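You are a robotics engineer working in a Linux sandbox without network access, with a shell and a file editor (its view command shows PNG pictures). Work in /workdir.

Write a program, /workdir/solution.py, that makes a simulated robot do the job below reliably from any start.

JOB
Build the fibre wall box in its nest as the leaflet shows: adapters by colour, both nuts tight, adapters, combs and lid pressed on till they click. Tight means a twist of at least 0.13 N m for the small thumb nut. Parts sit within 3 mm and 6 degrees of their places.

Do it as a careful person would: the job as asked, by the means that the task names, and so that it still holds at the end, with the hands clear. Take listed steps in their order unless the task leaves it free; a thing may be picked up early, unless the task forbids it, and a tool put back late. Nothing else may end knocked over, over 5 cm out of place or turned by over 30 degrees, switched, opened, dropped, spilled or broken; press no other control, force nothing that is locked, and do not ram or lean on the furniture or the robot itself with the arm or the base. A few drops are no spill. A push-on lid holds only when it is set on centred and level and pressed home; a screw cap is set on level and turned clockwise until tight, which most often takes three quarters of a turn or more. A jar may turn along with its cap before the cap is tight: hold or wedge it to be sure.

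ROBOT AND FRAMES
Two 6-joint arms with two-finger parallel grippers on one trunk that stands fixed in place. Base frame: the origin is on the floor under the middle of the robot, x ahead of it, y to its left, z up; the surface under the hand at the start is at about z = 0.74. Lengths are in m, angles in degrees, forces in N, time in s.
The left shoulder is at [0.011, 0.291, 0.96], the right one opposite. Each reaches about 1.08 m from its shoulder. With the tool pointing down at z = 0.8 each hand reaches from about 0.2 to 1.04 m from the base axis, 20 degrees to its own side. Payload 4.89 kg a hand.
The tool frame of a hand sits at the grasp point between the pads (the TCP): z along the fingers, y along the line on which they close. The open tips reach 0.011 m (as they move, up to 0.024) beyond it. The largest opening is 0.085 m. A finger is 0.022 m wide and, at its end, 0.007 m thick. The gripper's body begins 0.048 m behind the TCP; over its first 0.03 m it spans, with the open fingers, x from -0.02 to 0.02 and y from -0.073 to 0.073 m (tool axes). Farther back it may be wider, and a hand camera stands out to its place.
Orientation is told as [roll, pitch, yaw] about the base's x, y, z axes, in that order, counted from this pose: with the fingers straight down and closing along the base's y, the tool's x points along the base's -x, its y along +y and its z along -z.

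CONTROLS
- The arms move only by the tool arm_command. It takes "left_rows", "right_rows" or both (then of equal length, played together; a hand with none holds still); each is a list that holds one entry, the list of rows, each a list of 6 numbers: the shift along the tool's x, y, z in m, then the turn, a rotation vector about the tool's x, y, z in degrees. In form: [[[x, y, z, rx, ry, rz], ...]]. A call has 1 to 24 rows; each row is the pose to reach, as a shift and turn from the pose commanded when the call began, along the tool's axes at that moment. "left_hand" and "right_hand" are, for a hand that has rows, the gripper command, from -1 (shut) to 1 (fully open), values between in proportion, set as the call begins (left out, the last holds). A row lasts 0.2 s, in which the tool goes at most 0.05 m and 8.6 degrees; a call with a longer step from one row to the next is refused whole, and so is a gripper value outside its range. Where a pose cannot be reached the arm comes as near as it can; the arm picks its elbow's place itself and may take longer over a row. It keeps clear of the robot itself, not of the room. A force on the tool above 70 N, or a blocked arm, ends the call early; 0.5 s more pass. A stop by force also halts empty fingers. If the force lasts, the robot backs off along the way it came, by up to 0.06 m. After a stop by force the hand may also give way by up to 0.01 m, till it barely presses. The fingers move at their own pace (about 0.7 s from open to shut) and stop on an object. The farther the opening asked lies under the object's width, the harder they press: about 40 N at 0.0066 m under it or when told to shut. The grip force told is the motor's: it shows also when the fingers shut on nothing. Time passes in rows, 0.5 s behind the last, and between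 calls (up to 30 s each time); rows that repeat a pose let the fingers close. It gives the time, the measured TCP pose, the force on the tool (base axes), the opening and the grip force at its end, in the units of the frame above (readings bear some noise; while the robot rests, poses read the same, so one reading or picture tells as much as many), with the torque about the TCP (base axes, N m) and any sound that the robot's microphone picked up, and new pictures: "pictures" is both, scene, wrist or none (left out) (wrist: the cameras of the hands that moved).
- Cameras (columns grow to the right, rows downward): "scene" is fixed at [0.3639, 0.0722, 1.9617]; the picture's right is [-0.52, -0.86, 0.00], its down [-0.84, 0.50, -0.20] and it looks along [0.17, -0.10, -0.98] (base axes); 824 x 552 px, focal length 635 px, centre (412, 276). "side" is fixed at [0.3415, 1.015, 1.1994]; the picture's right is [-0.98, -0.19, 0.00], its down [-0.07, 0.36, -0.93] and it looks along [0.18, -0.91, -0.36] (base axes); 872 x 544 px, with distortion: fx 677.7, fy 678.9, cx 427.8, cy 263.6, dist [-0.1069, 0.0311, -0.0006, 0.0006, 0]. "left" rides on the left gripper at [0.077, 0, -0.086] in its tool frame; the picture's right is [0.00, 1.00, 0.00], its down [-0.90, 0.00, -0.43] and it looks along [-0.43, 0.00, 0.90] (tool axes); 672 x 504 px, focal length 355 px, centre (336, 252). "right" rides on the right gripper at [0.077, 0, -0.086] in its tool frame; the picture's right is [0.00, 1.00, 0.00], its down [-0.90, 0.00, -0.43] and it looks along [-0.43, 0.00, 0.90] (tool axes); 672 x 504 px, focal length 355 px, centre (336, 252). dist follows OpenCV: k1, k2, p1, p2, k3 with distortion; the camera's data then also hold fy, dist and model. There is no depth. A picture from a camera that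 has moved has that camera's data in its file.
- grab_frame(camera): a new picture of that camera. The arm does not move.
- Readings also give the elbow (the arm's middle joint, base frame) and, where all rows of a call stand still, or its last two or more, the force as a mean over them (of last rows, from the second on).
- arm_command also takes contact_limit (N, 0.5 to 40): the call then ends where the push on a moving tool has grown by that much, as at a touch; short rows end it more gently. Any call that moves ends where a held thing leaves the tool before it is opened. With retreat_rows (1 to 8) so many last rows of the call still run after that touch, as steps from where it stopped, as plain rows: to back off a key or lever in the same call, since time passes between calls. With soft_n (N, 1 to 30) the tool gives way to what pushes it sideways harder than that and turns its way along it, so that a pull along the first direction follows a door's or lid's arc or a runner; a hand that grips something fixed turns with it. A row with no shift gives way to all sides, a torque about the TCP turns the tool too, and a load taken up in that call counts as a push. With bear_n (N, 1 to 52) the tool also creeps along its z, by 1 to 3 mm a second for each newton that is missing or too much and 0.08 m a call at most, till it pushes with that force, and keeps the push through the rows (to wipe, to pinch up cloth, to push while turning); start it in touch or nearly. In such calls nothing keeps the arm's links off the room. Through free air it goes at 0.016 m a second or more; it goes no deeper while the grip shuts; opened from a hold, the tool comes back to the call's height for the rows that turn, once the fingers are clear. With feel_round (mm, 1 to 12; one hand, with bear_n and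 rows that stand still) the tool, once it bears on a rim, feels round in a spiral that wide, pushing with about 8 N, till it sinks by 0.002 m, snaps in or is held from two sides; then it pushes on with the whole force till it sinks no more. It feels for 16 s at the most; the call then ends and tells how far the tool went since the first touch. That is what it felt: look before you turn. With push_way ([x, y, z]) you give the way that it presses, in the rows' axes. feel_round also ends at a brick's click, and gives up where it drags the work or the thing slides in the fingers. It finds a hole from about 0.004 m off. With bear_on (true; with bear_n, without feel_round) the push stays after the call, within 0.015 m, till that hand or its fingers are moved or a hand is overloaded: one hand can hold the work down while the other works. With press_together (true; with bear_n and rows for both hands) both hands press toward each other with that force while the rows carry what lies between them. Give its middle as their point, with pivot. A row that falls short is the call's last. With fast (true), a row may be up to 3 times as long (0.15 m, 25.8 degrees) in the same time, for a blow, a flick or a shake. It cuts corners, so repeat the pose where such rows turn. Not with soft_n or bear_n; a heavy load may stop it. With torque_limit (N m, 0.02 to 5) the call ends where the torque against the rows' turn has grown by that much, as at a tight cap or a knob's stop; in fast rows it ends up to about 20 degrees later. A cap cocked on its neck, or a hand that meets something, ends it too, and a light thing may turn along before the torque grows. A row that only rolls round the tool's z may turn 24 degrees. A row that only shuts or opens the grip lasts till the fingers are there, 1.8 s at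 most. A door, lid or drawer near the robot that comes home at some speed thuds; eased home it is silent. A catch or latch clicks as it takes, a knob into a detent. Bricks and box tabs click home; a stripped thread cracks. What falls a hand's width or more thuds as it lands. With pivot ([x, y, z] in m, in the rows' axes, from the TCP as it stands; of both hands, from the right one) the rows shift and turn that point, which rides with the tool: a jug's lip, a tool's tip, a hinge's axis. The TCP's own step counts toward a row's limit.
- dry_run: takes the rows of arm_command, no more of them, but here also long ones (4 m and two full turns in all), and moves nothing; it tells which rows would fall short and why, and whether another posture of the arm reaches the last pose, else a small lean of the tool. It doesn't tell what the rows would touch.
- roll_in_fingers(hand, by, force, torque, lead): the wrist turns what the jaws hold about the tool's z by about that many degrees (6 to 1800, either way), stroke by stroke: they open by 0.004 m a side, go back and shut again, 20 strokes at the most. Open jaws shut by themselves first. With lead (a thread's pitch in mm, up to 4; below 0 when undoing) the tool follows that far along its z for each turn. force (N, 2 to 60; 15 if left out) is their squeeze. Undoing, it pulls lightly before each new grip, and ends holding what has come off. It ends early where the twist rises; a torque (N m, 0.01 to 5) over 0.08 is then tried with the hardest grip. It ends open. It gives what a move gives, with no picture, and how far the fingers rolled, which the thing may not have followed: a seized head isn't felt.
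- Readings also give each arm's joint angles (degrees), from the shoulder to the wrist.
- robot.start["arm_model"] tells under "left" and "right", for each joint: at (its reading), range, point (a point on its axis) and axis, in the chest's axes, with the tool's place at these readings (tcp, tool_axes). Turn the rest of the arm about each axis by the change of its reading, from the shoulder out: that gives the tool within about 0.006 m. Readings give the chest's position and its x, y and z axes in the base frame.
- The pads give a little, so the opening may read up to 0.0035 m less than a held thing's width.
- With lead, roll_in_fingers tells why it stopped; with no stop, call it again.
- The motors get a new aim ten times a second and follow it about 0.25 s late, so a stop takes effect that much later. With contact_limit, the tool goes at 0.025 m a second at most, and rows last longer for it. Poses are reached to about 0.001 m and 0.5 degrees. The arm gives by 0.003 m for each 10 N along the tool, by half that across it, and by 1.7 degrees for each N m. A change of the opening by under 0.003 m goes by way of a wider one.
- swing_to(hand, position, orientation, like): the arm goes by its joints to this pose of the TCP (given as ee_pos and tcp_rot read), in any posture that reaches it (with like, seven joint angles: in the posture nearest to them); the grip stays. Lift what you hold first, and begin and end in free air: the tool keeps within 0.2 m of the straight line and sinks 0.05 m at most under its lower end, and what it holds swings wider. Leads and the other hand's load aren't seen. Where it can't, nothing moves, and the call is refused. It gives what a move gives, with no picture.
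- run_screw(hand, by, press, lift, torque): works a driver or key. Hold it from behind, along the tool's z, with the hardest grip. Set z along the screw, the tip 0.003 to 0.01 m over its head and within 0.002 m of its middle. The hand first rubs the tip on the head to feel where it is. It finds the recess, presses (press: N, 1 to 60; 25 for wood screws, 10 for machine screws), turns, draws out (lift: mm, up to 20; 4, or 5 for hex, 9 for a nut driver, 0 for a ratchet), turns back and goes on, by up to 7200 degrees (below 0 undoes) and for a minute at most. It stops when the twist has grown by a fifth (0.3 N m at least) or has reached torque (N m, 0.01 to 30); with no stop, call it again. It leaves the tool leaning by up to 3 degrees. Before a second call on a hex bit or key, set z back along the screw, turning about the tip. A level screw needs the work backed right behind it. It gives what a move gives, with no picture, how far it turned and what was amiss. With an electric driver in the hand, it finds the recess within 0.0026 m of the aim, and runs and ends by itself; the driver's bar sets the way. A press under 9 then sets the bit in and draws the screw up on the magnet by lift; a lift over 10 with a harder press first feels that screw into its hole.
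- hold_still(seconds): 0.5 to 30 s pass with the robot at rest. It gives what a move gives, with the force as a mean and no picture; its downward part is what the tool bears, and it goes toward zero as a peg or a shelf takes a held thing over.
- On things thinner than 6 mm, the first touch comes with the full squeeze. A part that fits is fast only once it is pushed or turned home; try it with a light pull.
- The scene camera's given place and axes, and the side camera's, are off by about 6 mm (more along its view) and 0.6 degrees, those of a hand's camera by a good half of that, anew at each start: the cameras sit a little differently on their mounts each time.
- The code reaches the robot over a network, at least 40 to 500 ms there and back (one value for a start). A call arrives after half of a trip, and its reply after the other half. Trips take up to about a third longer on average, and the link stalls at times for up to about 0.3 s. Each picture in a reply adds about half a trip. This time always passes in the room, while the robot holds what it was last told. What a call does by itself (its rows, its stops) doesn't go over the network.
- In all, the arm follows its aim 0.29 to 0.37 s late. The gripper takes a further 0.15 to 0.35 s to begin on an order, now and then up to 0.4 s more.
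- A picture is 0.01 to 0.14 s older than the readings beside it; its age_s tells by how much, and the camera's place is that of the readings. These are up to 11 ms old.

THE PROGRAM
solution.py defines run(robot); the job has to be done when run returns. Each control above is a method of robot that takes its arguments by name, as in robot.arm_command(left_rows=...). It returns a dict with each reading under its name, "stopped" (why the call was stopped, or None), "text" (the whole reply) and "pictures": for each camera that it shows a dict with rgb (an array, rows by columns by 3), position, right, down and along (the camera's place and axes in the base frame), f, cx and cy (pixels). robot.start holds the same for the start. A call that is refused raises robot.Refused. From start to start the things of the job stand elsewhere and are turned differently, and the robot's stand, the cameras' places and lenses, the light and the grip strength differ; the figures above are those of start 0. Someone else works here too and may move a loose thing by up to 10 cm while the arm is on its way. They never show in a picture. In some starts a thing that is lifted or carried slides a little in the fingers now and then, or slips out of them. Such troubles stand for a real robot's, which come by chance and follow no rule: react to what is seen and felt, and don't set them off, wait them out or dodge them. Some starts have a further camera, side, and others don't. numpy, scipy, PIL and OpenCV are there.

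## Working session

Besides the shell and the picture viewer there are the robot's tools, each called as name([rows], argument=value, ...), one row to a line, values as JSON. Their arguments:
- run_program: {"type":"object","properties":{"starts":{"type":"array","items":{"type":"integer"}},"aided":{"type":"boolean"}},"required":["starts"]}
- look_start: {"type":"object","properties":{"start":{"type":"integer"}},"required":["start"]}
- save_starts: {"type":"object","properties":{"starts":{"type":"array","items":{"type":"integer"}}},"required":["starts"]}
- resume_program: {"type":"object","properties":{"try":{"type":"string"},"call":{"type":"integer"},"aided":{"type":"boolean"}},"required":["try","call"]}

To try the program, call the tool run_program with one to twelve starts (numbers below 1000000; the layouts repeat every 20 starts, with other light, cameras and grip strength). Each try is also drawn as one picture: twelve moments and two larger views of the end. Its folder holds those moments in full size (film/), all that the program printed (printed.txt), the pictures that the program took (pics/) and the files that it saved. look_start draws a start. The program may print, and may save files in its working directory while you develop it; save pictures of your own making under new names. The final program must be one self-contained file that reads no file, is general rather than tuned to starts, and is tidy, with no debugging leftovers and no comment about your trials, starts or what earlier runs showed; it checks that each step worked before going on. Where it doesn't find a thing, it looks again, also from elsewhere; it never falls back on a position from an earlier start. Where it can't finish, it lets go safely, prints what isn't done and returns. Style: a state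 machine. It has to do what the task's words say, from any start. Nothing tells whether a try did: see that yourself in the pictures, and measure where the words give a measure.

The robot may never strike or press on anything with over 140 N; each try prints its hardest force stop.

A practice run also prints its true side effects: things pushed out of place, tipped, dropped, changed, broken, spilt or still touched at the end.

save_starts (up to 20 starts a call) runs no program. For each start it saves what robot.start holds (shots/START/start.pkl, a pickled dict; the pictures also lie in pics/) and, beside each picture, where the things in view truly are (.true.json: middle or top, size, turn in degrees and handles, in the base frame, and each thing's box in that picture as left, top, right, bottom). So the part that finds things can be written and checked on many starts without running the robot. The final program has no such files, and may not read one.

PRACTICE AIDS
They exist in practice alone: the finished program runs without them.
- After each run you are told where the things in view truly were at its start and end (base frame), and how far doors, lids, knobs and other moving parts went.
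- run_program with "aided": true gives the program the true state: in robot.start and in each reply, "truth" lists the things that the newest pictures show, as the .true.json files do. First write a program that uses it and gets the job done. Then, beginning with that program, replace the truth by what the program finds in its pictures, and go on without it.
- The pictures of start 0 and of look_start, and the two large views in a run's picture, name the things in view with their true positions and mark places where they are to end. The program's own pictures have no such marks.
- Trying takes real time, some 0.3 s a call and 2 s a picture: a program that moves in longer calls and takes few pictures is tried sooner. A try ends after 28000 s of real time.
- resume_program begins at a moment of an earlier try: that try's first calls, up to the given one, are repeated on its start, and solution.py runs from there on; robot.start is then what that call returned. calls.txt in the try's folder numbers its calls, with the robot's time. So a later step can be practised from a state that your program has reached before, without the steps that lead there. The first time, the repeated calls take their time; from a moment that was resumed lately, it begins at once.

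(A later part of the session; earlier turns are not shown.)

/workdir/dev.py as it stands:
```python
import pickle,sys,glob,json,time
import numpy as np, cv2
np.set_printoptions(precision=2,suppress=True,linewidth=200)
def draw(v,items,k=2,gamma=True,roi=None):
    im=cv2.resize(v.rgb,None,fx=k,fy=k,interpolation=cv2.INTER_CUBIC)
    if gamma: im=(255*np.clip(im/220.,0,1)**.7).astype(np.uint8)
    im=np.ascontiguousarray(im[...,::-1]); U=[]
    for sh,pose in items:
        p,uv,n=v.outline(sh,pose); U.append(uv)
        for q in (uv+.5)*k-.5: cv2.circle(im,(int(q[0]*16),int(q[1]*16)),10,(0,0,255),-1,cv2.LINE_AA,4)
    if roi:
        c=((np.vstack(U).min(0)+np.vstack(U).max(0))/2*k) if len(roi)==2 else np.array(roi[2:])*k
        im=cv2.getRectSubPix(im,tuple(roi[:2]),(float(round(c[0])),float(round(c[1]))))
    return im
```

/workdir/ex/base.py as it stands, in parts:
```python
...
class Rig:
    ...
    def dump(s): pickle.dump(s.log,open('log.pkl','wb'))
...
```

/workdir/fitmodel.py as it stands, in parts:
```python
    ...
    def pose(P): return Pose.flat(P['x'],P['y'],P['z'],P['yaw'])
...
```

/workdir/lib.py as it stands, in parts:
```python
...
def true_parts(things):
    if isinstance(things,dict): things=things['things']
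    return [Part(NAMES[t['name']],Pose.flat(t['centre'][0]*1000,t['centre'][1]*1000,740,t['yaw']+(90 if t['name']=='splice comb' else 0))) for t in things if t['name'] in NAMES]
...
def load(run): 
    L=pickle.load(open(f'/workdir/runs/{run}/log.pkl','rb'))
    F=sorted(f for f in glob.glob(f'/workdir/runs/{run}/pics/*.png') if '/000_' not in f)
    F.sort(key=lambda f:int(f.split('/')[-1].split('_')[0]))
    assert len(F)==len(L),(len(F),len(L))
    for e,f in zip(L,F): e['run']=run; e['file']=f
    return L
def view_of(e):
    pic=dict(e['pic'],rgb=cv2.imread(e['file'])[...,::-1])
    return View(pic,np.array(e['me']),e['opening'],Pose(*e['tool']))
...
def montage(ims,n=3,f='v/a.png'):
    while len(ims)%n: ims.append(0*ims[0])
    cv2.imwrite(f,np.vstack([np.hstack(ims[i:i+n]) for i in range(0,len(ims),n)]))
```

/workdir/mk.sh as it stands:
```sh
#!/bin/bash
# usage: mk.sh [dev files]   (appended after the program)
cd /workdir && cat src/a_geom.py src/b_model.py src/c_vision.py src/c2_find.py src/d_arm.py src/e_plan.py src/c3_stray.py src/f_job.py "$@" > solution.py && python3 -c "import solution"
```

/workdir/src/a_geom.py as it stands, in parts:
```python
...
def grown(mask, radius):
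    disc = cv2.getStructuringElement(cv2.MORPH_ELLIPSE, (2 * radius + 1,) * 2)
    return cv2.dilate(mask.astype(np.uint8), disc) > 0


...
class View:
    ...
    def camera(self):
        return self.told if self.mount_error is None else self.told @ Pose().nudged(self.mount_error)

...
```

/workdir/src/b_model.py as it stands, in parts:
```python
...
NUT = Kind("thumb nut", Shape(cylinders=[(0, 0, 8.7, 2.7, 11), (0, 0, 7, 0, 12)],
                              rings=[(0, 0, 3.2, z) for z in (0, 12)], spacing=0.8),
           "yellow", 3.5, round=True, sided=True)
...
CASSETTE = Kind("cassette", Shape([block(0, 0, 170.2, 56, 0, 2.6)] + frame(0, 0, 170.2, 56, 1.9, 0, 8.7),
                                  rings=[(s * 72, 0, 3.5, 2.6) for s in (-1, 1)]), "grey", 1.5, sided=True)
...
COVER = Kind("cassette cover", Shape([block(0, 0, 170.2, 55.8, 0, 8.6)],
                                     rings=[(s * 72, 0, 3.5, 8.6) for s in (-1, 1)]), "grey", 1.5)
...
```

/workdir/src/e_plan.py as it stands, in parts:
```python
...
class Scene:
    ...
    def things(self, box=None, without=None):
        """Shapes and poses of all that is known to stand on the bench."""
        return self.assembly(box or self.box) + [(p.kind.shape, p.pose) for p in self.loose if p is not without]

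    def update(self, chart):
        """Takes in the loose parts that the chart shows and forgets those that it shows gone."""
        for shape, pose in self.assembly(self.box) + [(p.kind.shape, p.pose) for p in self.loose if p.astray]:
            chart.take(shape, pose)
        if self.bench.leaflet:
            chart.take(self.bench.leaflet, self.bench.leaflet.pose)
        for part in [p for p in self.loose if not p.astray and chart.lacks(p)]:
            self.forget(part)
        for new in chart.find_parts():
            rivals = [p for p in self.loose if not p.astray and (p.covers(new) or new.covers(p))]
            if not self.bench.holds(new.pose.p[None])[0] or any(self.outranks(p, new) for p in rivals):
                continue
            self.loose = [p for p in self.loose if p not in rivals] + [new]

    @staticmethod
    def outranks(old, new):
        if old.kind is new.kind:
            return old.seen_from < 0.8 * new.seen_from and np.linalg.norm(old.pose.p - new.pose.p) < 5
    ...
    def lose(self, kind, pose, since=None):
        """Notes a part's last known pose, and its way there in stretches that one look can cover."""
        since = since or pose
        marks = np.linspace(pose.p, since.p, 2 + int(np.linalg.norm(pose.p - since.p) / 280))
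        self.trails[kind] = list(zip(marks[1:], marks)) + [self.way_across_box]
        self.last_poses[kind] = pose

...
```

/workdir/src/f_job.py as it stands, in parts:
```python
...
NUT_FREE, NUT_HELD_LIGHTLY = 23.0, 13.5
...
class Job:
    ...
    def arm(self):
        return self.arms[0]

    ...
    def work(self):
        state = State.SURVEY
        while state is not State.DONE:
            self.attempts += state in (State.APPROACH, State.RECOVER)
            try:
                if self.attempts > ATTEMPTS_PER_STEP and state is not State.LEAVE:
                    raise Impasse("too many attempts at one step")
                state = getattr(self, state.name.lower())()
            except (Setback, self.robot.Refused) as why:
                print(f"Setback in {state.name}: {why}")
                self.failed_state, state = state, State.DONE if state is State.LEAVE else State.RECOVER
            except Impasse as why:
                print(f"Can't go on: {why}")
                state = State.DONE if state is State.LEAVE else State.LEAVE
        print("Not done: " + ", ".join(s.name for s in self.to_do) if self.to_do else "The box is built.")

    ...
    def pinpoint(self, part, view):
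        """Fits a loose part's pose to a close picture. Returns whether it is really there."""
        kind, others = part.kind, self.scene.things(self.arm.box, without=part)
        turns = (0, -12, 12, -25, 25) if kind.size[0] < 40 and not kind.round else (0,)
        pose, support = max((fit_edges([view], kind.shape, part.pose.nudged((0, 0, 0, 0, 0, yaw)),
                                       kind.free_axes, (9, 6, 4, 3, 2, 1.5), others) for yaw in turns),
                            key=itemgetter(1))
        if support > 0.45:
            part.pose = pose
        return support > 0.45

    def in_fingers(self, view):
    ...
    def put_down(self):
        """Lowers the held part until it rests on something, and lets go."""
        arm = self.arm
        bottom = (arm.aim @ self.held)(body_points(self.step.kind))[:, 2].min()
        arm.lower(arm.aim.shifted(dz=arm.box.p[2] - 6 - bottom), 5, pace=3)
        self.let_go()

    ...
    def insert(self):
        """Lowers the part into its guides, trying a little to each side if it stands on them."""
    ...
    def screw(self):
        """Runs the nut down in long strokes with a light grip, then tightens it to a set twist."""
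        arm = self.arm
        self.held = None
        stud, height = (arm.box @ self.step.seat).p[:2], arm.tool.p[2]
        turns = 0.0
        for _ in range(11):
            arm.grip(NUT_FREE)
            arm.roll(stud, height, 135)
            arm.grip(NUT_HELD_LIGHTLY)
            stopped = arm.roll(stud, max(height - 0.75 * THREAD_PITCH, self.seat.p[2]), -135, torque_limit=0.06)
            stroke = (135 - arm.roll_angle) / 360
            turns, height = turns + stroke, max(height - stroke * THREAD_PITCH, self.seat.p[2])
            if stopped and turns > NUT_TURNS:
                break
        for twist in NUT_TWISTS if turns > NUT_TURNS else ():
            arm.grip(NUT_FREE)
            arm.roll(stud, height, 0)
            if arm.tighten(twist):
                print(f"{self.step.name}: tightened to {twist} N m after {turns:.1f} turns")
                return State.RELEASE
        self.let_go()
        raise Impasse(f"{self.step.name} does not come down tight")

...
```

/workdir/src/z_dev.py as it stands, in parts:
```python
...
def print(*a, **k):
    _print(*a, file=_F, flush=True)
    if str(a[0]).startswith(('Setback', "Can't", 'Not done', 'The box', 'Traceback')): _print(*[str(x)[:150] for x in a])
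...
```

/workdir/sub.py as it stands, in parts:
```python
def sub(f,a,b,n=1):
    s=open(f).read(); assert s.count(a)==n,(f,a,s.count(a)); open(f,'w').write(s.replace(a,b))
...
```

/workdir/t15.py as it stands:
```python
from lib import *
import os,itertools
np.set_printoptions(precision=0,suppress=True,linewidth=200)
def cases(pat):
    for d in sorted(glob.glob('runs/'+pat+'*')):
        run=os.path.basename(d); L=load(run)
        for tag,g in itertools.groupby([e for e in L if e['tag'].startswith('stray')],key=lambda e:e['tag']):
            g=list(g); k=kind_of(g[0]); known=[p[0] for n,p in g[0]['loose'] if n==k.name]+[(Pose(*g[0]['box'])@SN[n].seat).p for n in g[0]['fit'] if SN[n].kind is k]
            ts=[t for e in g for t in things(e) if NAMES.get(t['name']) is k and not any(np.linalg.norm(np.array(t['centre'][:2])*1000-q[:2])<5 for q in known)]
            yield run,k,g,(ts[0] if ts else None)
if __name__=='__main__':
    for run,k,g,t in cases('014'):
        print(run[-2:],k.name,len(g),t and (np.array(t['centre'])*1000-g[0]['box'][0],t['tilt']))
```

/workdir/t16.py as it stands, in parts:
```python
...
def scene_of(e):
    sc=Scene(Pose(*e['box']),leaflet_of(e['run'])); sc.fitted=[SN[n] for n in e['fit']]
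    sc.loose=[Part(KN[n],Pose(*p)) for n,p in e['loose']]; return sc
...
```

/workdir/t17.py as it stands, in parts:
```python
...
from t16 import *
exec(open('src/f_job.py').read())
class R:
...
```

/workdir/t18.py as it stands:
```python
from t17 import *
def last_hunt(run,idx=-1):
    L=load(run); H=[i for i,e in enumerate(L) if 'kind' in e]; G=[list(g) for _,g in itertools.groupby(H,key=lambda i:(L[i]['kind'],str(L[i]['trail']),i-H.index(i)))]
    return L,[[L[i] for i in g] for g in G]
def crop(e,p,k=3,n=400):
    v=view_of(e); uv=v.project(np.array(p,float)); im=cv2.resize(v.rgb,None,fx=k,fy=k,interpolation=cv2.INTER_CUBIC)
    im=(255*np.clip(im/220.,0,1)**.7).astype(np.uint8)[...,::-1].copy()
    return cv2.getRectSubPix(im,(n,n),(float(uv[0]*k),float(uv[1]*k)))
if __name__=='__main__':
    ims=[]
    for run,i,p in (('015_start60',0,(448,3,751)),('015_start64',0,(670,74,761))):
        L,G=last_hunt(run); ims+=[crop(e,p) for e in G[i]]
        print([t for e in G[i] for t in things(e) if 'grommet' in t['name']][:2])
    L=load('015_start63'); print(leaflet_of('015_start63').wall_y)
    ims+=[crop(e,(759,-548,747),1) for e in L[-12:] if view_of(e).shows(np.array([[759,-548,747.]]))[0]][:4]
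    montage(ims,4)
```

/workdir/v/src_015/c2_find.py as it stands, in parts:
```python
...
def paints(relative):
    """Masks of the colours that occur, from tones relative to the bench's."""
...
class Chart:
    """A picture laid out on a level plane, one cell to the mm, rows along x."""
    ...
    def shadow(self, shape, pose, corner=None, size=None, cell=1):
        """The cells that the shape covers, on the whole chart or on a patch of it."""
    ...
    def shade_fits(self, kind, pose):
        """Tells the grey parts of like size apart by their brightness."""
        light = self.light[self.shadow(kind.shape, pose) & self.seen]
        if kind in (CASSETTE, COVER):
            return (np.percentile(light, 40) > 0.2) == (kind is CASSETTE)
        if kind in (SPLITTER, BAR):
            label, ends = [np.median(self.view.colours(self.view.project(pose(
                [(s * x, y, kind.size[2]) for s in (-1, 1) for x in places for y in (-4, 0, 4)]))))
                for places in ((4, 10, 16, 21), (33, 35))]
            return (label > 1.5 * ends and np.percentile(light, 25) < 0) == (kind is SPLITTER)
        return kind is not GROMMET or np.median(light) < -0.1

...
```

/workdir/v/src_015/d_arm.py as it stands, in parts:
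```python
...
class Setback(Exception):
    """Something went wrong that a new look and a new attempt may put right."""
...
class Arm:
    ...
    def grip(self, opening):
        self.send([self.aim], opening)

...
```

```bash
cd /workdir; cat src/z_dev.py; cat an.py; cat ev.sh; cat ex/mix.py; cat sub.py
```

```text
import pickle, sys, time, traceback
np.set_printoptions(precision=1, suppress=True, linewidth=200)
LOG = []; CALLS = [0]; JOB = [None]; ST = ['']
_F = open('dev.txt', 'w'); _print = print
def print(*a, **k):
    _print(*a, file=_F, flush=True)
    if str(a[0]).startswith(('Setback', "Can't", 'Not done', 'The box', 'Traceback')): _print(*[str(x)[:150] for x in a])
_tighten = Arm.tighten
def tighten(self, twist):
    r = _tighten(self, twist); CALLS[0] += 1
    print(f"   #{CALLS[0]} t{self.reply['t']:.0f} tighten", twist, r, self.reply['stopped'], self.reply.get('fingers rolled'), self.reply.get('heard'), self.tool.p); return r
Arm.tighten = tighten
def _pp(p): return None if p is None else (p.p.copy(), p.r.copy())
_send = Arm.send
def send(self, poses, opening=None, **o):
    z0 = self.aim
    r = _send(self, poses, opening, **o); CALLS[0] += 1
    j = JOB[0]
    ref = j.seat if j and j.seat is not None and ST[0] in ('insert', 'press', 'screw', 'release') else poses[-1]
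    print(f"   #{CALLS[0]} t{self.reply['t']:.0f} {self.name[0]} n{len(poses)} p{self.tool.p} d{self.tool.p - ref.p} a{self.tool.angle_to(ref):.1f} F{self.force} T{self.twist:.2f} w{self.opening:.1f} g{self.reply[self.name + '_grip_force']:.0f}",
          opening if opening is not None else '', self.reply.get('heard') or '', (r or '')[:90])
    if 'pictures' in o:
        pic = dict(self.reply['pictures'][self.name]); pic.pop('rgb')
        LOG.append(dict(call=CALLS[0], tag=ST[0] + ' ' + (j.to_do[0].name if j.to_do else ''), h=self.name, pic=pic, tool=_pp(self.tool), opening=self.opening,
                        me=self.mount_error.copy(), held=_pp(j.held), box=_pp(self.box), truth=self.reply.get('truth'), tone=self.bench_tone,
                        fitted=len(j.scene.fitted) if j.scene else 0, loose=[(p.kind.name, _pp(p.pose)) for p in j.scene.loose] if j.scene else []))
    return r
Arm.send = send
def _wrap(name):
    f = getattr(Job, name)
    def g(self):
        ST[0] = name; t = time.process_time()
        print(f"{name.upper()} {self.to_do[0].name if self.to_do else ''}")
        r = f(self)
        if name == 'survey' and self.scene:
            print('  boxes', [(a.box.p, round(a.box.yaw, 2), a.mount_error) for a in self.arms], 'missing', [k.name for k in self.missing()], len(self.scene.loose))
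        if name == 'approach' and r is State.GRASP:
            g_ = self.grasp_plan; print('  plan', g_.arm.name, g_.part.pose.p, round(g_.part.pose.yaw, 1), round(g_.cost, 1), g_.direct, 'astray' if g_.part.astray else '', 'grip', g_.grip.tool.p, round(g_.grip.tool.yaw), round(g_.grip.tool.tilt), 'lay', round(g_.grip.laying.tilt), 'w %.1f %.1f %.1f' % (g_.grip.width, g_.grip.span, g_.grip.opening), 'tool tilt', round(g_.tool.tilt))
        if name == 'grasp': print('  held', self.held.p, round(self.held.tilt, 1), round(self.held.yaw, 1))
        return r
    setattr(Job, name, g)
for _s in State:
    if _s is not State.DONE: _wrap(_s.name.lower())
_fit = fit_edges
def fit_edges(views, shape, pose, axes, *a, **k):
    p, s = _fit(views, shape, pose, axes, *a, **k)
    if ST[0] == 'check': print(f"     fit check d{p.p - pose.p} a{p.angle_to(pose):.1f} s{s:.2f}")
    return p, s
_find = Hunt.find; _best = Hunt.best_fit
def best_fit(self, *a):
    r = _best(self, *a); print('     hunt fit', r[0](self.kind.middle), 'up %.2f yaw %.0f s%.2f m%.2f' % (r[0].r[2, 2], r[0].yaw, r[1], r[2])); return r
def find(self, trail, **k):
    r = _find(self, trail, **k); print('HUNT', self.kind.name, r and (r.astray, round(float(np.degrees(np.arccos(np.clip(r.pose.r[2, 2], -1, 1)))))), np.array(trail).ravel())
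    for e in LOG[-len(self.views):]: e.update(trail=trail, wall=JOB[0].scene.bench.wall_y, fit=[s.name for s in JOB[0].scene.fitted], kind=self.kind.name)
    return r
Hunt.find = find; Hunt.best_fit = best_fit
_slid = has_slid
def has_slid(*a):
    r = _slid(*a); print('     slid', r); return r
def run(robot):
    JOB[0] = Job(robot)
    try: JOB[0].work()
    except Exception: print(traceback.format_exc()); _print(traceback.format_exc()[-400:])
    finally: pickle.dump(LOG, open('log.pkl', 'wb')); print('cpu', time.process_time())
import sys,re,glob,os
for d in sorted(sum([glob.glob('runs/'+a+'*') for a in sys.argv[1:]],[])):
    f=d+'/dev.txt' if os.path.exists(d+'/dev.txt') else d+'/printed.txt'
    T=open(f).read().split('\n'); st='';name=''; out=[]; dur={}; t0=0; ins=[]; sl=[]; ch=[]; ref=None; g=0
    for l in T:
        m=re.match(r'([A-Z_]{4,}) (.*)',l)
        if m:
            if st=='INSERT' and last: ins.append(f"{last[0]:.1f}"+(f"x{n}" if n>1 else '')+('!' if last[1] else ''))
            st,name=m.groups(); n=0; last=None
        m=re.search(r'#(\d+) t(\d+) . n(\d+) p\[(.*?)\] d\[(.*?)\].*F\[(.*?)\]',l)
        if m:
            t=int(m[2]); dur[st]=dur.get(st,0)+t-t0; t0=t
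            if st=='INSERT' and (int(m[3])>5): 
                z=float(m[5].split()[-1]); last=(z,'stopped' in l); n+= 1 if ((z<8 or 'stopped' in l) and not (int(m[3])>20 and 'stopped' not in l)) else 0
            mg=re.search(r' g(\d+)',l); g=max(g,int(mg[1])) if mg and st=='GRASP' else g
        m=re.search(r'fit (\S+) d\[(.*?)\] a(\S+) s(\S+)',l)
        if m:
            v=[float(x) for x in m[2].split()]; r=sum(x*x for x in v)**.5
            if m[1]=='slide_seen' and st=='GRASP': ref=r*(1 if v[2]>0 else -1)
            if m[1]=='slide_seen' and st=='CARRY': sl.append(f"{r*(1 if v[2]>0 else -1)-ref:.1f}")
            if m[1]=='check': ch.append((r,float(m[3]),float(m[4])))
        if l.startswith(('Setback',"Can't",'Not done','Traceback','SEARCH','SET_ASIDE')) or 'thud' in l or ' pop' in l or 'crack' in l or (' tighten 0' in l and 'True' not in l): out.append(f"[{t0}s {name}] {l[:130]}" if not l.startswith(('SEARCH','SET_ASIDE')) else l[:2]+':'+l.split(' ',1)[1])
    print('==',d,'t',t0,'grip',g,'built' if 'The box is built.' in T else 'FAILED','snaps',sum(l.count('snap')-l.count(' pop') for l in T), 'check max %.1f %.1f min s %.2f'%(max(c[0] for c in ch),max(c[1] for c in ch),min(c[2] for c in ch)) if ch else '')
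    if os.environ.get('V'): print('  ins',' '.join(ins))
    print('  ',' | '.join(out))
#!/bin/bash
# ev.sh run pattern : state-level log from the first match on
grep -v "^   #" runs/$1/dev.txt | awk -v a="$2" '$0~a{p=1} p' | cut -c1-${W:-170} | head -${N:-150}


# dev: forced odd grips, forced turning over, forced drops
FATE = {}
def fate(job):
    if not FATE:
        b = job.arm.box.p; rng = FATE['rng'] = np.random.default_rng(int(abs(b[0] * 1000 + b[1] * 77777)))
        names = [s.name for s in STEPS]
        FATE[rng.choice([n for n in names if 'adapter' in n or 'nut' in n][2:])] = 'flip'
        rest = list(rng.permutation([n for n in names if n not in FATE]))
        for n in rest[:2]: FATE[n] = 'odd'
        for n in rest[2:5]: FATE[n] = 'drop'
        print('FATE', {str(k): v for k, v in FATE.items() if k != 'rng'})
    return FATE.get(job.step.name)
_choose = Job.choose; _grips = grips
def choose(self, parts):
    global grips
    f = fate(self); fine = len(parts) == 1 and ST[0] == 'approach' and FATE.get('looked') == self.step.name
    FATE['looked'] = self.step.name
    if f == 'flip' and fine:
        FATE[self.step.name] = None; print('FORCED flip', self.step.name)
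        parts[0].pose = parts[0].kind.turned_over(parts[0].pose); parts[0].astray = True
    if f == 'odd':
        if 'odd' not in FATE: FATE['odd'] = (FATE['rng'].choice([38, 48, 58]), FATE['rng'].choice([0, 3, 6]) * (not self.step.kind.round and not self.step.kind.knob))
        tilt, skew = FATE['odd']
        grips = lambda k, face: [g for g in _grips(k, face) if g.tool.tilt > tilt and g.span >= g.width + skew]
        try:
            if any(plan_grasp(self.scene, self.arms, self.step, p, Relief(self.scene, 1, p)) for p in parts):
                print('FORCED odd', self.step.name, tilt, skew); return _choose(self, parts)
        finally:
            grips = _grips
            if fine: FATE[self.step.name] = None; del FATE['odd']
    return _choose(self, parts)
Job.choose = choose
_carry = Job.carry
def carry(self):
    arm, step = self.arm, self.step
    if fate(self) != 'drop': return _carry(self)
    FATE[step.name] = None; rng = FATE['rng']
    seat = seat_pose(self.scene, arm, step, self.held); width = round(arm.opening)
    rows = self.route(seat.shifted(dz=step.entry + 10))
    i = int(rng.integers(3, max(4, len(rows) - 1)))
    if step.kind.size[0] < 100 and step.kind is not SPOOL and rng.random() < 0.35:
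        at = rows[i]; c = arm.coordinates(at)
        goal = Pose(at.p, at.r @ turn((0, 55 * np.sign((at.r @ turn((0, 55, 0)))[2, 0]), 0))); goal.p[2] = max(goal.p[2], arm.box.p[2] + 62)
        if arm.leeway(goal, self.scene.bench.wall_y) > 5 and Relief(self.scene, 10).depth(goal(hand_points(width + 12, width))) < -5 and self.route(goal):
            print('FORCED tip', step.name); self.travel(goal); arm.grip(width + 12); arm.grip(0)
            raise Setback('forced tip')
    print('FORCED drop', step.name)
    arm.follow(rows[:i]); arm.send(rows[i:i + 5], opening=width + 12); arm.grip(0)
    raise Setback('forced drop')
Job.carry = carry
ATTEMPTS_PER_STEP = 25
def sub(f,a,b,n=1):
    s=open(f).read(); assert s.count(a)==n,(f,a,s.count(a)); open(f,'w').write(s.replace(a,b))
def between(f,a,b,new):
    s=open(f).read(); i=s.index(a); j=s.index(b,i) if b else len(s); open(f,'w').write(s[:i]+new+s[j:])
```

```bash
cd /workdir; cp -r src v/src_016b; N=70 ./ev.sh 016_start77 "^APPROACH cassette"; cat lib.py; cat show.sh; cat t26.py
```

```text
APPROACH cassette
FORCED odd cassette 48 6
Setback in APPROACH: the cassette is not where it was
RECOVER cassette
APPROACH cassette
SEARCH cassette
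     hunt fit [739.   42.8 768. ] up 1.00 yaw 91 s0.18 m-0.03
     hunt fit [807.3  52.1 785. ] up 0.44 yaw 41 s0.32 m0.13
HUNT cassette None [ 746.9 -105.2  740.   746.4  194.8  740. ]
APPROACH cassette
SEARCH cassette
APPROACH cassette
FORCED odd cassette 48 6
Setback in APPROACH: the cassette is not where it was
RECOVER cassette
APPROACH cassette
SEARCH cassette
     hunt fit [739.3  59.4 768. ] up 1.00 yaw -84 s0.18 m-0.05
     hunt fit [802.5  59.4 740.2] up 0.95 yaw 90 s0.39 m-0.01
HUNT cassette None [ 746.9 -105.2  740.   746.4  194.8  740. ]
APPROACH cassette
SEARCH cassette
APPROACH cassette
  plan right [ 865.3 -403.6  739.9] 89.5 16.9 False  grip [ 1.  -0.  22.5] 180 8 lay 8 w 56.0 56.0 70.0 tool tilt 8
GRASP cassette
  held [ 2.2  0.  22.5] 8.0 180.0
SET_ASIDE cassette
APPROACH cassette
  plan right [ 828.  -296.7  739.9] 89.4 0.5 True  grip [ 0.   0.  21.2] 180 0 lay 0 w 56.0 56.0 70.0 tool tilt 0
GRASP cassette
  held [ 0.1 -0.  22. ] 0.0 180.0
CARRY cassette
     slid False
INSERT cassette
RELEASE cassette
CHECK cassette
     fit check d[0.1 1.2 0. ] a0.3 s1.00
APPROACH comb 1
  plan right [ 534.1 -149.4  739.9] 136.4 0.7 True  grip [ 0.   0.  27.4] 0 0 lay 0 w 23.7 23.7 37.7 tool tilt 0
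GRASP comb 1
  held [-1.1  0.  27.4] 0.0 0.0
CARRY comb 1
     slid False
INSERT comb 1
RELEASE comb 1
CHECK comb 1
     fit check d[-0.4 -0.1  0. ] a0.3 s0.93
APPROACH comb 2
  plan right [ 664.  -413.3  739.9] 92.1 17.4 False  grip [ 1.6 -0.  28.7] 180 8 lay 8 w 23.7 23.7 37.7 tool tilt 8
GRASP comb 2
  held [ 2.4  0.  28.6] 8.0 180.0
SET_ASIDE comb 2
APPROACH comb 2
  plan right [ 667.7 -295.6  739.9] 92.5 0.5 True  grip [ 0.   0.  27.4] 180 0 lay 0 w 23.7 23.7 37.7 tool tilt 0
GRASP comb 2
  held [ 0.6  0.  27.6] 0.0 180.0
FORCED drop comb 2
Setback in CARRY: forced drop
RECOVER comb 2
APPROACH comb 2
SEARCH comb 2
     hunt fit [ 711.4 -175.1  745.4] up 1.00 yaw -63 s0.93 m0.89
     hunt fit [ 711.3 -175.2  746. ] up 1.00 yaw -63 s0.94 m0.88
HUNT comb (np.False_, 0) [ 667.8 -296.   767.5  748.8  -78.9  779.3]
APPROACH comb 2
  plan right [ 711.  -175.   739.9] 117.3 0.7 True  grip [ 0.   0.  27.4] 0 0 lay 0 w 23.7 23.7 37.7 tool tilt 0
GRASP comb 2
  held [-0.7  0.  28.2] 0.0 0.0
CARRY comb 2
     slid False
import glob,pickle,time,json,sys
for f in ('a_geom','b_model','c_vision','c2_find','d_arm','e_plan','c3_stray'): exec(open(f'/workdir/src/{f}.py').read())
from dev import draw
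NAMES={'cable grommet':GROMMET,'fibre spool':SPOOL,'splitter module':SPLITTER,'cable clamp bar':BAR,'white splice cassette':CASSETTE,'cassette cover':COVER,'blue adapter':BLUE_ADAPTER,'green adapter':GREEN_ADAPTER,'small thumb nut':NUT,'splice comb':COMB}
def true_parts(things):
    if isinstance(things,dict): things=things['things']
    return [Part(NAMES[t['name']],Pose.flat(t['centre'][0]*1000,t['centre'][1]*1000,740,t['yaw']+(90 if t['name']=='splice comb' else 0))) for t in things if t['name'] in NAMES]
def layout(s):
    P=[]
    for f in glob.glob(f'/workdir/shots/{s%20}/pics/*.true.json'):
        for p in true_parts(json.load(open(f))):
            if not any(np.linalg.norm(q.pose.p-p.pose.p)<3 for q in P): P.append(p)
    return P
def mkview(e,me): return View(e['pic'],np.array(me),e['opening'],Pose(*e['tool']))
def survey(d):
    L=pickle.load(open(d+'/log.pkl','rb')); R={e['h']:e for e in L if e['tag']=='result'}
    return [(e['h'],mkview(e,R[e['h']]['me'])) for e in L if e['tag']=='survey'],Pose(*R['right']['box']),L
KN={k.name:k for k in KINDS}; NAMES['wall box lid']=LID; SN={s.name:s for s in STEPS}
def load(run): 
    L=pickle.load(open(f'/workdir/runs/{run}/log.pkl','rb'))
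    F=sorted(f for f in glob.glob(f'/workdir/runs/{run}/pics/*.png') if '/000_' not in f)
    F.sort(key=lambda f:int(f.split('/')[-1].split('_')[0]))
    assert len(F)==len(L),(len(F),len(L))
    for e,f in zip(L,F): e['run']=run; e['file']=f
    return L
def view_of(e):
    pic=dict(e['pic'],rgb=cv2.imread(e['file'])[...,::-1])
    return View(pic,np.array(e['me']),e['opening'],Pose(*e['tool']))
def things(e):
    t=e['truth'] or []
    return t['things'] if isinstance(t,dict) else t
def kind_of(e): return SN[e['tag'].split(' ',1)[1]].kind
def montage(ims,n=3,f='v/a.png'):
    while len(ims)%n: ims.append(0*ims[0])
    cv2.imwrite(f,np.vstack([np.hstack(ims[i:i+n]) for i in range(0,len(ims),n)]))
#!/bin/bash
# show.sh run "^START" nth "^END"
awk -v a="$2" -v n=${3:-1} -v e="${4:-^CHECK}" '$0~a{c++} c>=n{print; if(p&&$0~e)exit; p=1}' runs/$1/dev.txt | cut -c1-${W:-130}
# all logged hunts -> v/hunts.pkl index ; python t26.py part nparts [absent]
from t18 import *
def all_hunts():
    H=[]
    for run,k,g,t in cases('014'):
        a,b=g[0]['trail']; a=a if np.linalg.norm(a-b)<300 else b+(a-b)*300/np.linalg.norm(a-b)
        H.append((run,k.name,g,t,(a,b)))
    for d in sorted(glob.glob('runs/01[5-9]*')+glob.glob('runs/02*')):
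        run=os.path.basename(d)
        if not os.path.exists(d+'/log.pkl'): continue
        L,G=last_hunt(run); seen=[]
        for g in G:
            k=KN[g[0]['kind']]; known=[p[0] for n,p in g[0]['loose'] if n==k.name]+[(Pose(*g[0]['box'])@SN[n].seat).p for n in g[0]['fit'] if SN[n].kind is k]
            ts=[t for e in g for t in things(e) if NAMES.get(t['name']) is k and not any(np.linalg.norm(np.array(t['centre'][:2])*1000-q[:2])<12 for q in known)]
            t=ts[0] if ts else None
            if t in seen and t: continue
            seen.append(t); H.append((run,k.name,g,t,g[0]['trail']))
    return H
if __name__=='__main__':
    if sys.argv[1]=='index': H=all_hunts(); pickle.dump(H,open('v/hunts.pkl','wb')); print(len(H)); sys.exit()
    H=pickle.load(open('v/hunts.pkl','rb')); sel=eval(sys.argv[1]); absent=len(sys.argv)>2; rng=np.random.default_rng(1)
    _c=Hunt.best_fit
    def cand(self,*a): r=_c(self,*a); self.fits=getattr(self,'fits',[])+[r]; return r
    Hunt.best_fit=cand
    for i in sel:
        if i>=len(H): break
        run,kn,g,t,trail=H[i]; k=KN[kn]; e=g[0]; sc=scene_of(e); V=[view_of(x) for x in g]; t0=time.time()
        if absent: k=[q for q in (GROMMET,BAR,SPLITTER,GROMMET,COVER,NUT,CASSETTE,BAR,COMB,BLUE_ADAPTER)[i%10:]+(GROMMET,BAR) if q is not k][0]; trail=sc.way_across_box if i%2 else trail
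        h=Hunt(V,e['tone'],k,sc); p=h.find(trail,0.33); best=max(h.fits,key=lambda f:f[1]+f[2]); pose=p.pose if p else best[0]
        s,m=[(f[1],f[2]) for f in h.fits if f[0] is pose][0]
        tilt=np.degrees(np.arccos(pose.r[2,2].clip(-1,1))); err=None if t is None else np.linalg.norm(pose(k.middle)-np.array(t['centre'])*1000)
        tt=t and t['tilt']; dt=None if t is None else (abs(tilt-tt) if k.sided else abs(min(tilt,180-tilt)-min(tt,180-tt)))
        ok='ok' if p and t and err<3 and dt<12 else 'none' if not p and not t else 'BAD' if p else 'MISS'
        print(i,run[-2:],k.name,('(real '+kn+') '+('FOUND' if p else '-')) if absent else ok,f's{s:.2f} m{m:.2f} tilt {tilt:.0f}/{tt} err',err and round(err,1),f'{time.time()-t0:.0f}s',flush=True)
```

```bash
cd /workdir; cat t18.py | head -40; cat > t30.py <<'E'
from t18 import *
L=load('016_start77')
es=[e for e in L if e['tag']=='approach cassette']
print(len(es))
ims=[]
for e in es[:3]:
    v=view_of(e); ims.append(v.rgb[...,::-1].copy())
    sc=scene_of(e); ch=Chart(v,e['tone'],e['box'][0][2])
    print('before',[(p.kind.name,p.pose.p.round()) for p in sc.loose])
    sc.update(ch)
    print('after',[(p.kind.name,p.pose.p.round()) for p in sc.loose], sc.trails.keys())
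    print([(t['name'],t['centre']) for t in things(e)])
montage(ims)
E
python3 t30.py
```

```text
from t17 import *
def last_hunt(run,idx=-1):
    L=load(run); H=[i for i,e in enumerate(L) if 'kind' in e]; G=[list(g) for _,g in itertools.groupby(H,key=lambda i:(L[i]['kind'],str(L[i]['trail']),i-H.index(i)))]
    return L,[[L[i] for i in g] for g in G]
def crop(e,p,k=3,n=400):
    v=view_of(e); uv=v.project(np.array(p,float)); im=cv2.resize(v.rgb,None,fx=k,fy=k,interpolation=cv2.INTER_CUBIC)
    im=(255*np.clip(im/220.,0,1)**.7).astype(np.uint8)[...,::-1].copy()
    return cv2.getRectSubPix(im,(n,n),(float(uv[0]*k),float(uv[1]*k)))
if __name__=='__main__':
    ims=[]
    for run,i,p in (('015_start60',0,(448,3,751)),('015_start64',0,(670,74,761))):
        L,G=last_hunt(run); ims+=[crop(e,p) for e in G[i]]
        print([t for e in G[i] for t in things(e) if 'grommet' in t['name']][:2])
    L=load('015_start63'); print(leaflet_of('015_start63').wall_y)
    ims+=[crop(e,(759,-548,747),1) for e in L[-12:] if view_of(e).shows(np.array([[759,-548,747.]]))[0]][:4]
    montage(ims,4)
4Traceback (most recent call last):
  File "/workdir/t30.py", line 8, in <module>
    sc=scene_of(e); ch=Chart(v,e['tone'],e['box'][0][2])
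  File "/workdir/t16.py", line 13, in scene_of
    sc=Scene(Pose(*e['box']),leaflet_of(e['run'])); sc.fitted=[SN[n] for n in e['fit']]
                                                                              ~^^^^^^^
KeyError: 'fit'
```

```bash
cd /workdir; sed -n 1,22p t16.py; sed -i "s/sc.fitted=\[SN\[n\] for n in e\['fit'\]\]/sc.fitted=list(STEPS[:e['fitted']]) if 'fit' not in e else [SN[n] for n in e['fit']]/" t16.py; python3 t30.py
```

```text
from t15 import *
from types import SimpleNamespace as NS
import pickle
def leaflet_of(run):
    L=load(run); S=[e for e in L if e['tag'].startswith('survey')][:6]; last={e['h']:e for e in L if e['tone'] is not None}
    ch=[]
    for e in S:
        if e['h'] in last:
            l=last[e['h']]; ch.append(Chart(view_of(dict(e,me=l['me'])),l['tone'],l['box'][0][2]))
    return Bench(ch,Pose(*L[-1]['box']))
leaflet_of=cache(leaflet_of)
def scene_of(e):
    sc=Scene(Pose(*e['box']),leaflet_of(e['run'])); sc.fitted=[SN[n] for n in e['fit']]
    sc.loose=[Part(KN[n],Pose(*p)) for n,p in e['loose']]; return sc
if __name__=='__main__':
    C=list(cases('014')); sel=[int(a) for a in sys.argv[1:]] or range(len(C)); ims=[]
    for i in sel:
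        run,k,g,t=C[i]; e=g[0]; sc=scene_of(e); V=[view_of(x) for x in g]; t0=time.time()
        if os.environ.get('K'): k=KN[os.environ['K']]
        a,b=e['trail']; a=a if np.linalg.norm(a-b)<300 else b+(a-b)*300/np.linalg.norm(a-b)
        h=Hunt(V,e['tone'],k,sc); p=h.find((a,b))
        if p is None: print(i,run[-2:],k.name,'NONE',flush=True); continue
4
before [('lid', array([838., 374., 740.])), ('cassette', array([ 866., -403.,  740.])), ('comb', array([ 534., -150.,  740.])), ('cassette cover', array([899., -25., 740.])), ('comb', array([ 664., -413.,  740.]))]
after [('lid', array([838., 374., 740.])), ('comb', array([ 534., -150.,  740.])), ('cassette cover', array([899., -25., 740.])), ('comb', array([ 664., -413.,  740.])), ('cassette cover', array([ 864., -405.,  740.]))] dict_keys([])
[('cable grommet', [0.663, 0.087, 0.757]), ('cable grommet', [0.664, 0.122, 0.757]), ('fibre spool', [0.783, 0.118, 0.757]), ('fibre spool', [0.783, -0.027, 0.757]), ('splitter module', [0.783, 0.046, 0.756]), ('cable clamp bar', [0.697, 0.105, 0.76]), ('white splice cassette', [0.865, -0.404, 0.744]), ('cassette cover', [0.898, -0.024, 0.744]), ('blue adapter', [0.697, 0.009, 0.761]), ('blue adapter', [0.697, 0.033, 0.761]), ('green adapter', [0.697, -0.015, 0.761]), ('green adapter', [0.697, -0.039, 0.761]), ('small thumb nut', [0.697, 0.075, 0.77]), ('small thumb nut', [0.697, 0.133, 0.77]), ('splice comb', [0.534, -0.149, 0.745]), ('splice comb', [0.664, -0.413, 0.745])]
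before [('comb', array([ 534., -150.,  740.])), ('comb', array([ 664., -413.,  740.])), ('cassette cover', array([898., -24., 740.])), ('cassette', array([ 865., -404.,  740.])), ('lid', array([839., 372., 740.]))]
after [('comb', array([ 534., -150.,  740.])), ('comb', array([ 664., -413.,  740.])), ('cassette cover', array([898., -24., 740.])), ('lid', array([839., 372., 740.])), ('cassette cover', array([ 866., -404.,  740.]))] dict_keys([])
[('cable grommet', [0.663, 0.087, 0.757]), ('cable grommet', [0.664, 0.122, 0.757]), ('fibre spool', [0.783, 0.118, 0.757]), ('fibre spool', [0.783, -0.027, 0.757]), ('splitter module', [0.783, 0.046, 0.756]), ('cable clamp bar', [0.697, 0.105, 0.76]), ('white splice cassette', [0.865, -0.404, 0.744]), ('cassette cover', [0.898, -0.024, 0.744]), ('blue adapter', [0.697, 0.009, 0.761]), ('blue adapter', [0.697, 0.033, 0.761]), ('green adapter', [0.697, -0.015, 0.761]), ('green adapter', [0.697, -0.039, 0.761]), ('small thumb nut', [0.697, 0.075, 0.77]), ('small thumb nut', [0.697, 0.133, 0.77]), ('splice comb', [0.534, -0.149, 0.745]), ('splice comb', [0.664, -0.413, 0.745])]
before [('comb', array([ 534., -150.,  740.])), ('comb', array([ 664., -413.,  740.])), ('cassette cover', array([898., -25., 740.])), ('cassette', array([ 866., -404.,  740.])), ('lid', array([838., 372., 740.]))]
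after [('comb', array([ 534., -150.,  740.])), ('comb', array([ 664., -413.,  740.])), ('cassette cover', array([898., -25., 740.])), ('cassette', array([ 866., -404.,  740.])), ('lid', array([838., 372., 740.]))] dict_keys([])
[('cable grommet', [0.663, 0.087, 0.757]), ('cable grommet', [0.664, 0.122, 0.757]), ('fibre spool', [0.783, 0.118, 0.757]), ('fibre spool', [0.783, -0.027, 0.757]), ('splitter module', [0.783, 0.046, 0.756]), ('cable clamp bar', [0.697, 0.105, 0.76]), ('white splice cassette', [0.865, -0.404, 0.744]), ('cassette cover', [0.898, -0.024, 0.744]), ('blue adapter', [0.697, 0.009, 0.761]), ('blue adapter', [0.697, 0.033, 0.761]), ('green adapter', [0.697, -0.015, 0.761]), ('green adapter', [0.697, -0.039, 0.761]), ('small thumb nut', [0.697, 0.075, 0.77]), ('small thumb nut', [0.697, 0.133, 0.77]), ('splice comb', [0.534, -0.149, 0.745]), ('splice comb', [0.664, -0.413, 0.745])]
```

View /workdir/v/a.png

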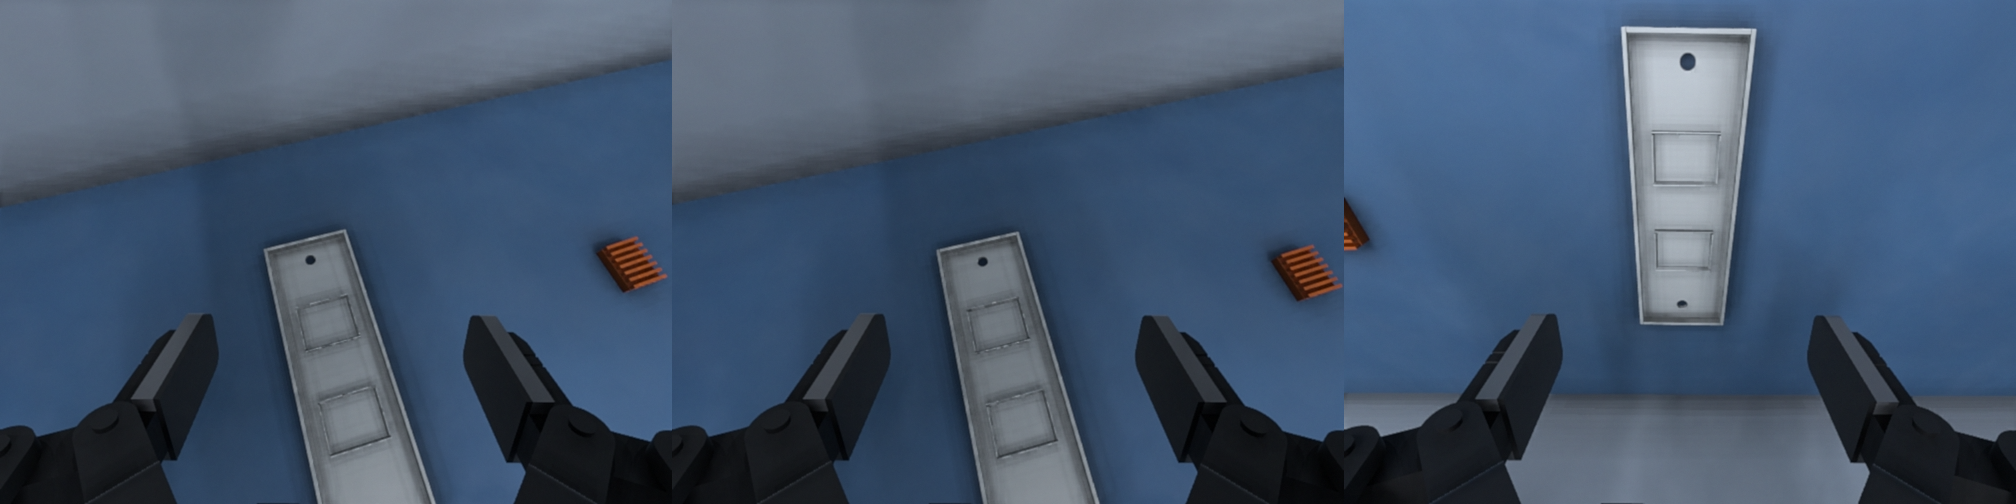

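```bash
cd /workdir; cat > t31.py <<'E'
from t18 import *
import random
R=[]
for d in sorted(glob.glob('runs/01[2-6]*')):
    run=os.path.basename(d)
    if not os.path.exists(d+'/log.pkl'): continue
    try: L=load(run)
    except Exception as ex: print(run,'skip'); continue
    last={e['h']:e for e in L if e.get('tone') is not None}
    for e in L:
        if e['h'] not in last or not e['tag'].startswith(('survey','approach','search')): continue
        l=last[e['h']]; ts=[t for t in things(e) if t['name'] in('white splice cassette','cassette cover') and t['centre'][2]<0.7455]
        if not ts: continue
        v=view_of(dict(e,me=l['me'])); ch=None
        for t in ts:
            p=true_parts([t])[0]
            if np.hypot(*(p.pose.p-v.camera.p)[:2])>1.6*(v.camera.p[2]-740): continue
            ch=ch or Chart(v,l['tone'],740.)
            sh=ch.shadow(p.kind.shape,p.pose); m=sh&ch.seen
            if m.sum()<0.5*170*56: continue
            row=[np.percentile(ch.light[m],40),np.percentile(ch.light[m],70)]
            for a,b in ((3,12),(8,25)):
                ring=grown(sh,b)&~grown(sh,a)&ch.seen&ch.paints['bench']
                row.append(np.median(ch.light[ring]) if ring.sum()>50 else 0)
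            R.append((p.kind.name,run,e['tag'],e['file'],row))
pickle.dump(R,open('v/shade.pkl','wb'))
for k in ('cassette','cassette cover'):
    A=np.array([r[4] for r in R if r[0]==k]); print(k,len(A))
    for n,x in (('p40',A[:,0]),('p70',A[:,1]),('p40-r1',A[:,0]-A[:,2]),('p40-r2',A[:,0]-A[:,3]),('p70-r1',A[:,1]-A[:,2]),('p70-r2',A[:,1]-A[:,3])): print('  ',n,np.percentile(x,(0,1,5,50,95,99,100)).round(2))
E
time python3 t31.py
```

```text
cassette 465
   p40 [0. 0. 0. 0. 1. 1. 1.]
   p70 [0. 0. 0. 1. 1. 1. 1.]
   p40-r1 [0. 0. 0. 0. 1. 1. 1.]
   p40-r2 [0. 0. 0. 0. 0. 1. 1.]
   p70-r1 [1. 1. 1. 1. 1. 1. 1.]
   p70-r2 [0. 0. 1. 1. 1. 1. 1.]
cassette cover 948
   p40 [-1. -0. -0. -0.  0.  0.  0.]
   p70 [-0. -0. -0. -0.  0.  0.  0.]
   p40-r1 [-0. -0. -0. -0.  0.  0.  0.]
   p40-r2 [-0. -0. -0. -0. -0.  0.  0.]
   p70-r1 [-0. -0. -0. -0.  0.  0.  0.]
   p70-r2 [-0. -0. -0. -0. -0.  0.  0.]
real	4m53.757s
user	4m34.703s
sys	0m17.859s
```

```bash
cd /workdir; cat > t32.py <<'E'
import pickle,numpy as np
R=pickle.load(open('v/shade.pkl','rb'))
for k in ('cassette','cassette cover'):
    A=np.array([r[4] for r in R if r[0]==k]); print(k,len(A))
    for n,x in (('p40',A[:,0]),('p70',A[:,1]),('p40-r1',A[:,0]-A[:,2]),('p40-r2',A[:,0]-A[:,3]),('p70-r1',A[:,1]-A[:,2]),('p70-r2',A[:,1]-A[:,3])): print('  ',n,np.percentile(x,(0,1,5,50,95,99,100)).round(2))
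E
python3 t32.py
```

```text
cassette 465
   p40 [0.08 0.13 0.27 0.43 0.53 0.56 0.62]
   p70 [0.22 0.31 0.42 0.57 0.67 0.71 0.77]
   p40-r1 [0.32 0.38 0.41 0.49 0.56 0.58 0.61]
   p40-r2 [0.25 0.32 0.37 0.44 0.5  0.53 0.59]
   p70-r1 [0.55 0.56 0.58 0.62 0.69 0.73 0.74]
   p70-r2 [0.47 0.49 0.53 0.57 0.63 0.68 0.74]
cassette cover 948
   p40 [-0.54 -0.49 -0.33 -0.13  0.    0.07  0.18]
   p70 [-0.45 -0.4  -0.31 -0.11  0.03  0.19  0.42]
   p40-r1 [-0.22 -0.2  -0.16 -0.1   0.01  0.07  0.16]
   p40-r2 [-0.3  -0.26 -0.22 -0.14 -0.05  0.02  0.08]
   p70-r1 [-0.2  -0.15 -0.13 -0.08  0.05  0.28  0.4 ]
   p70-r2 [-0.26 -0.21 -0.18 -0.12 -0.    0.21  0.33]
```

```bash
cd /workdir; cat > /tmp/e.py <<'E'
import sys; sys.path.insert(0,'/workdir')
from sub import *
f='src/c2_find.py'
sub(f,'''        light = self.light[self.shadow(kind.shape, pose) & self.seen]
        if kind in (CASSETTE, COVER):
            return (np.percentile(light, 40) > 0.2) == (kind is CASSETTE)
''','''        shadow = self.shadow(kind.shape, pose)
        light = self.light[shadow & self.seen]
        if kind in (CASSETTE, COVER):
            beside = grown(shadow, 12) & ~grown(shadow, 3) & self.seen & self.paints["bench"]
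            return (np.percentile(light, 40) > 0.24 + np.median(self.light[beside])) == (kind is CASSETTE)
''')
f='src/e_plan.py'
sub(f,'''            self.loose = [p for p in self.loose if p not in rivals] + [new]
''','''            self.loose = [p for p in self.loose if p not in rivals] + [new]
            for rival in rivals:
                if rival.kind is not new.kind:
                    self.lose(rival.kind, rival.pose)
''')
f='src/f_job.py'
sub(f,'''        if support > 0.45:
            part.pose = pose
        return support > 0.45
''','''        if support < 0.55:
            return False
        part.pose = pose
        return True
''')
sub(f,'''        arm = self.arm
        self.held = None
        stud, height''','''        arm = self.arm
        self.scene.lose(NUT, arm.tool @ self.held)
        self.held = None
        stud, height''')
sub(f,'''            arm.grip(NUT_HELD_LIGHTLY)
''','''            arm.grip(NUT_HELD_LIGHTLY)
            if arm.opening < NUT_HELD_LIGHTLY + 1.5:
                raise Setback("the nut is not on its stud")
''')
E
python3 /tmp/e.py; grep -h -A3 "^SCREW" runs/013*/dev.txt | grep -v SCREW | awk '/ 13.5/' | grep -o " w[0-9.]*" | sort | uniq -c; grep -h " 13.5 " runs/01[2-6]*/dev.txt | grep -o " w[0-9.]*" | sort | uniq -c
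```

```text
      1  w17.1
      1  w17.2
      1  w17.3
      2  w17.4
      2  w17.5
      3  w17.6
      1  w17.7
      3  w17.8
      2  w17.9
      5  w18.0
      2  w18.1
      1  w18.2
      1  w13.2
      1  w13.3
      2  w13.4
      4  w13.5
      1  w13.6
      1  w13.7
      1  w13.8
      1  w16.8
      8  w16.9
     33  w17.0
     52  w17.1
     60  w17.2
     54  w17.3
     46  w17.4
     55  w17.5
     62  w17.6
     55  w17.7
     44  w17.8
     32  w17.9
     32  w18.0
     20  w18.1
     14  w18.2
      6  w18.3
      1  w18.4
```

```bash
cd /workdir; python3 - <<'E'
from sub import *
sub('src/f_job.py','except (Setback, self.robot.Refused) as why:','except (Setback, self.robot.Refused, ValueError, cv2.error) as why:')
E
python3 t30.py | grep after; ./mk.sh src/z_dev.py
```

```text
after [('lid', array([838., 374., 740.])), ('cassette', array([ 866., -403.,  740.])), ('comb', array([ 534., -150.,  740.])), ('cassette cover', array([899., -25., 740.])), ('comb', array([ 664., -413.,  740.]))] dict_keys([])
after [('comb', array([ 534., -150.,  740.])), ('comb', array([ 664., -413.,  740.])), ('cassette cover', array([898., -24., 740.])), ('cassette', array([ 865., -404.,  740.])), ('lid', array([839., 372., 740.]))] dict_keys([])
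after [('comb', array([ 534., -150.,  740.])), ('comb', array([ 664., -413.,  740.])), ('cassette cover', array([898., -25., 740.])), ('cassette', array([ 866., -404.,  740.])), ('lid', array([838., 372., 740.]))] dict_keys([])
```

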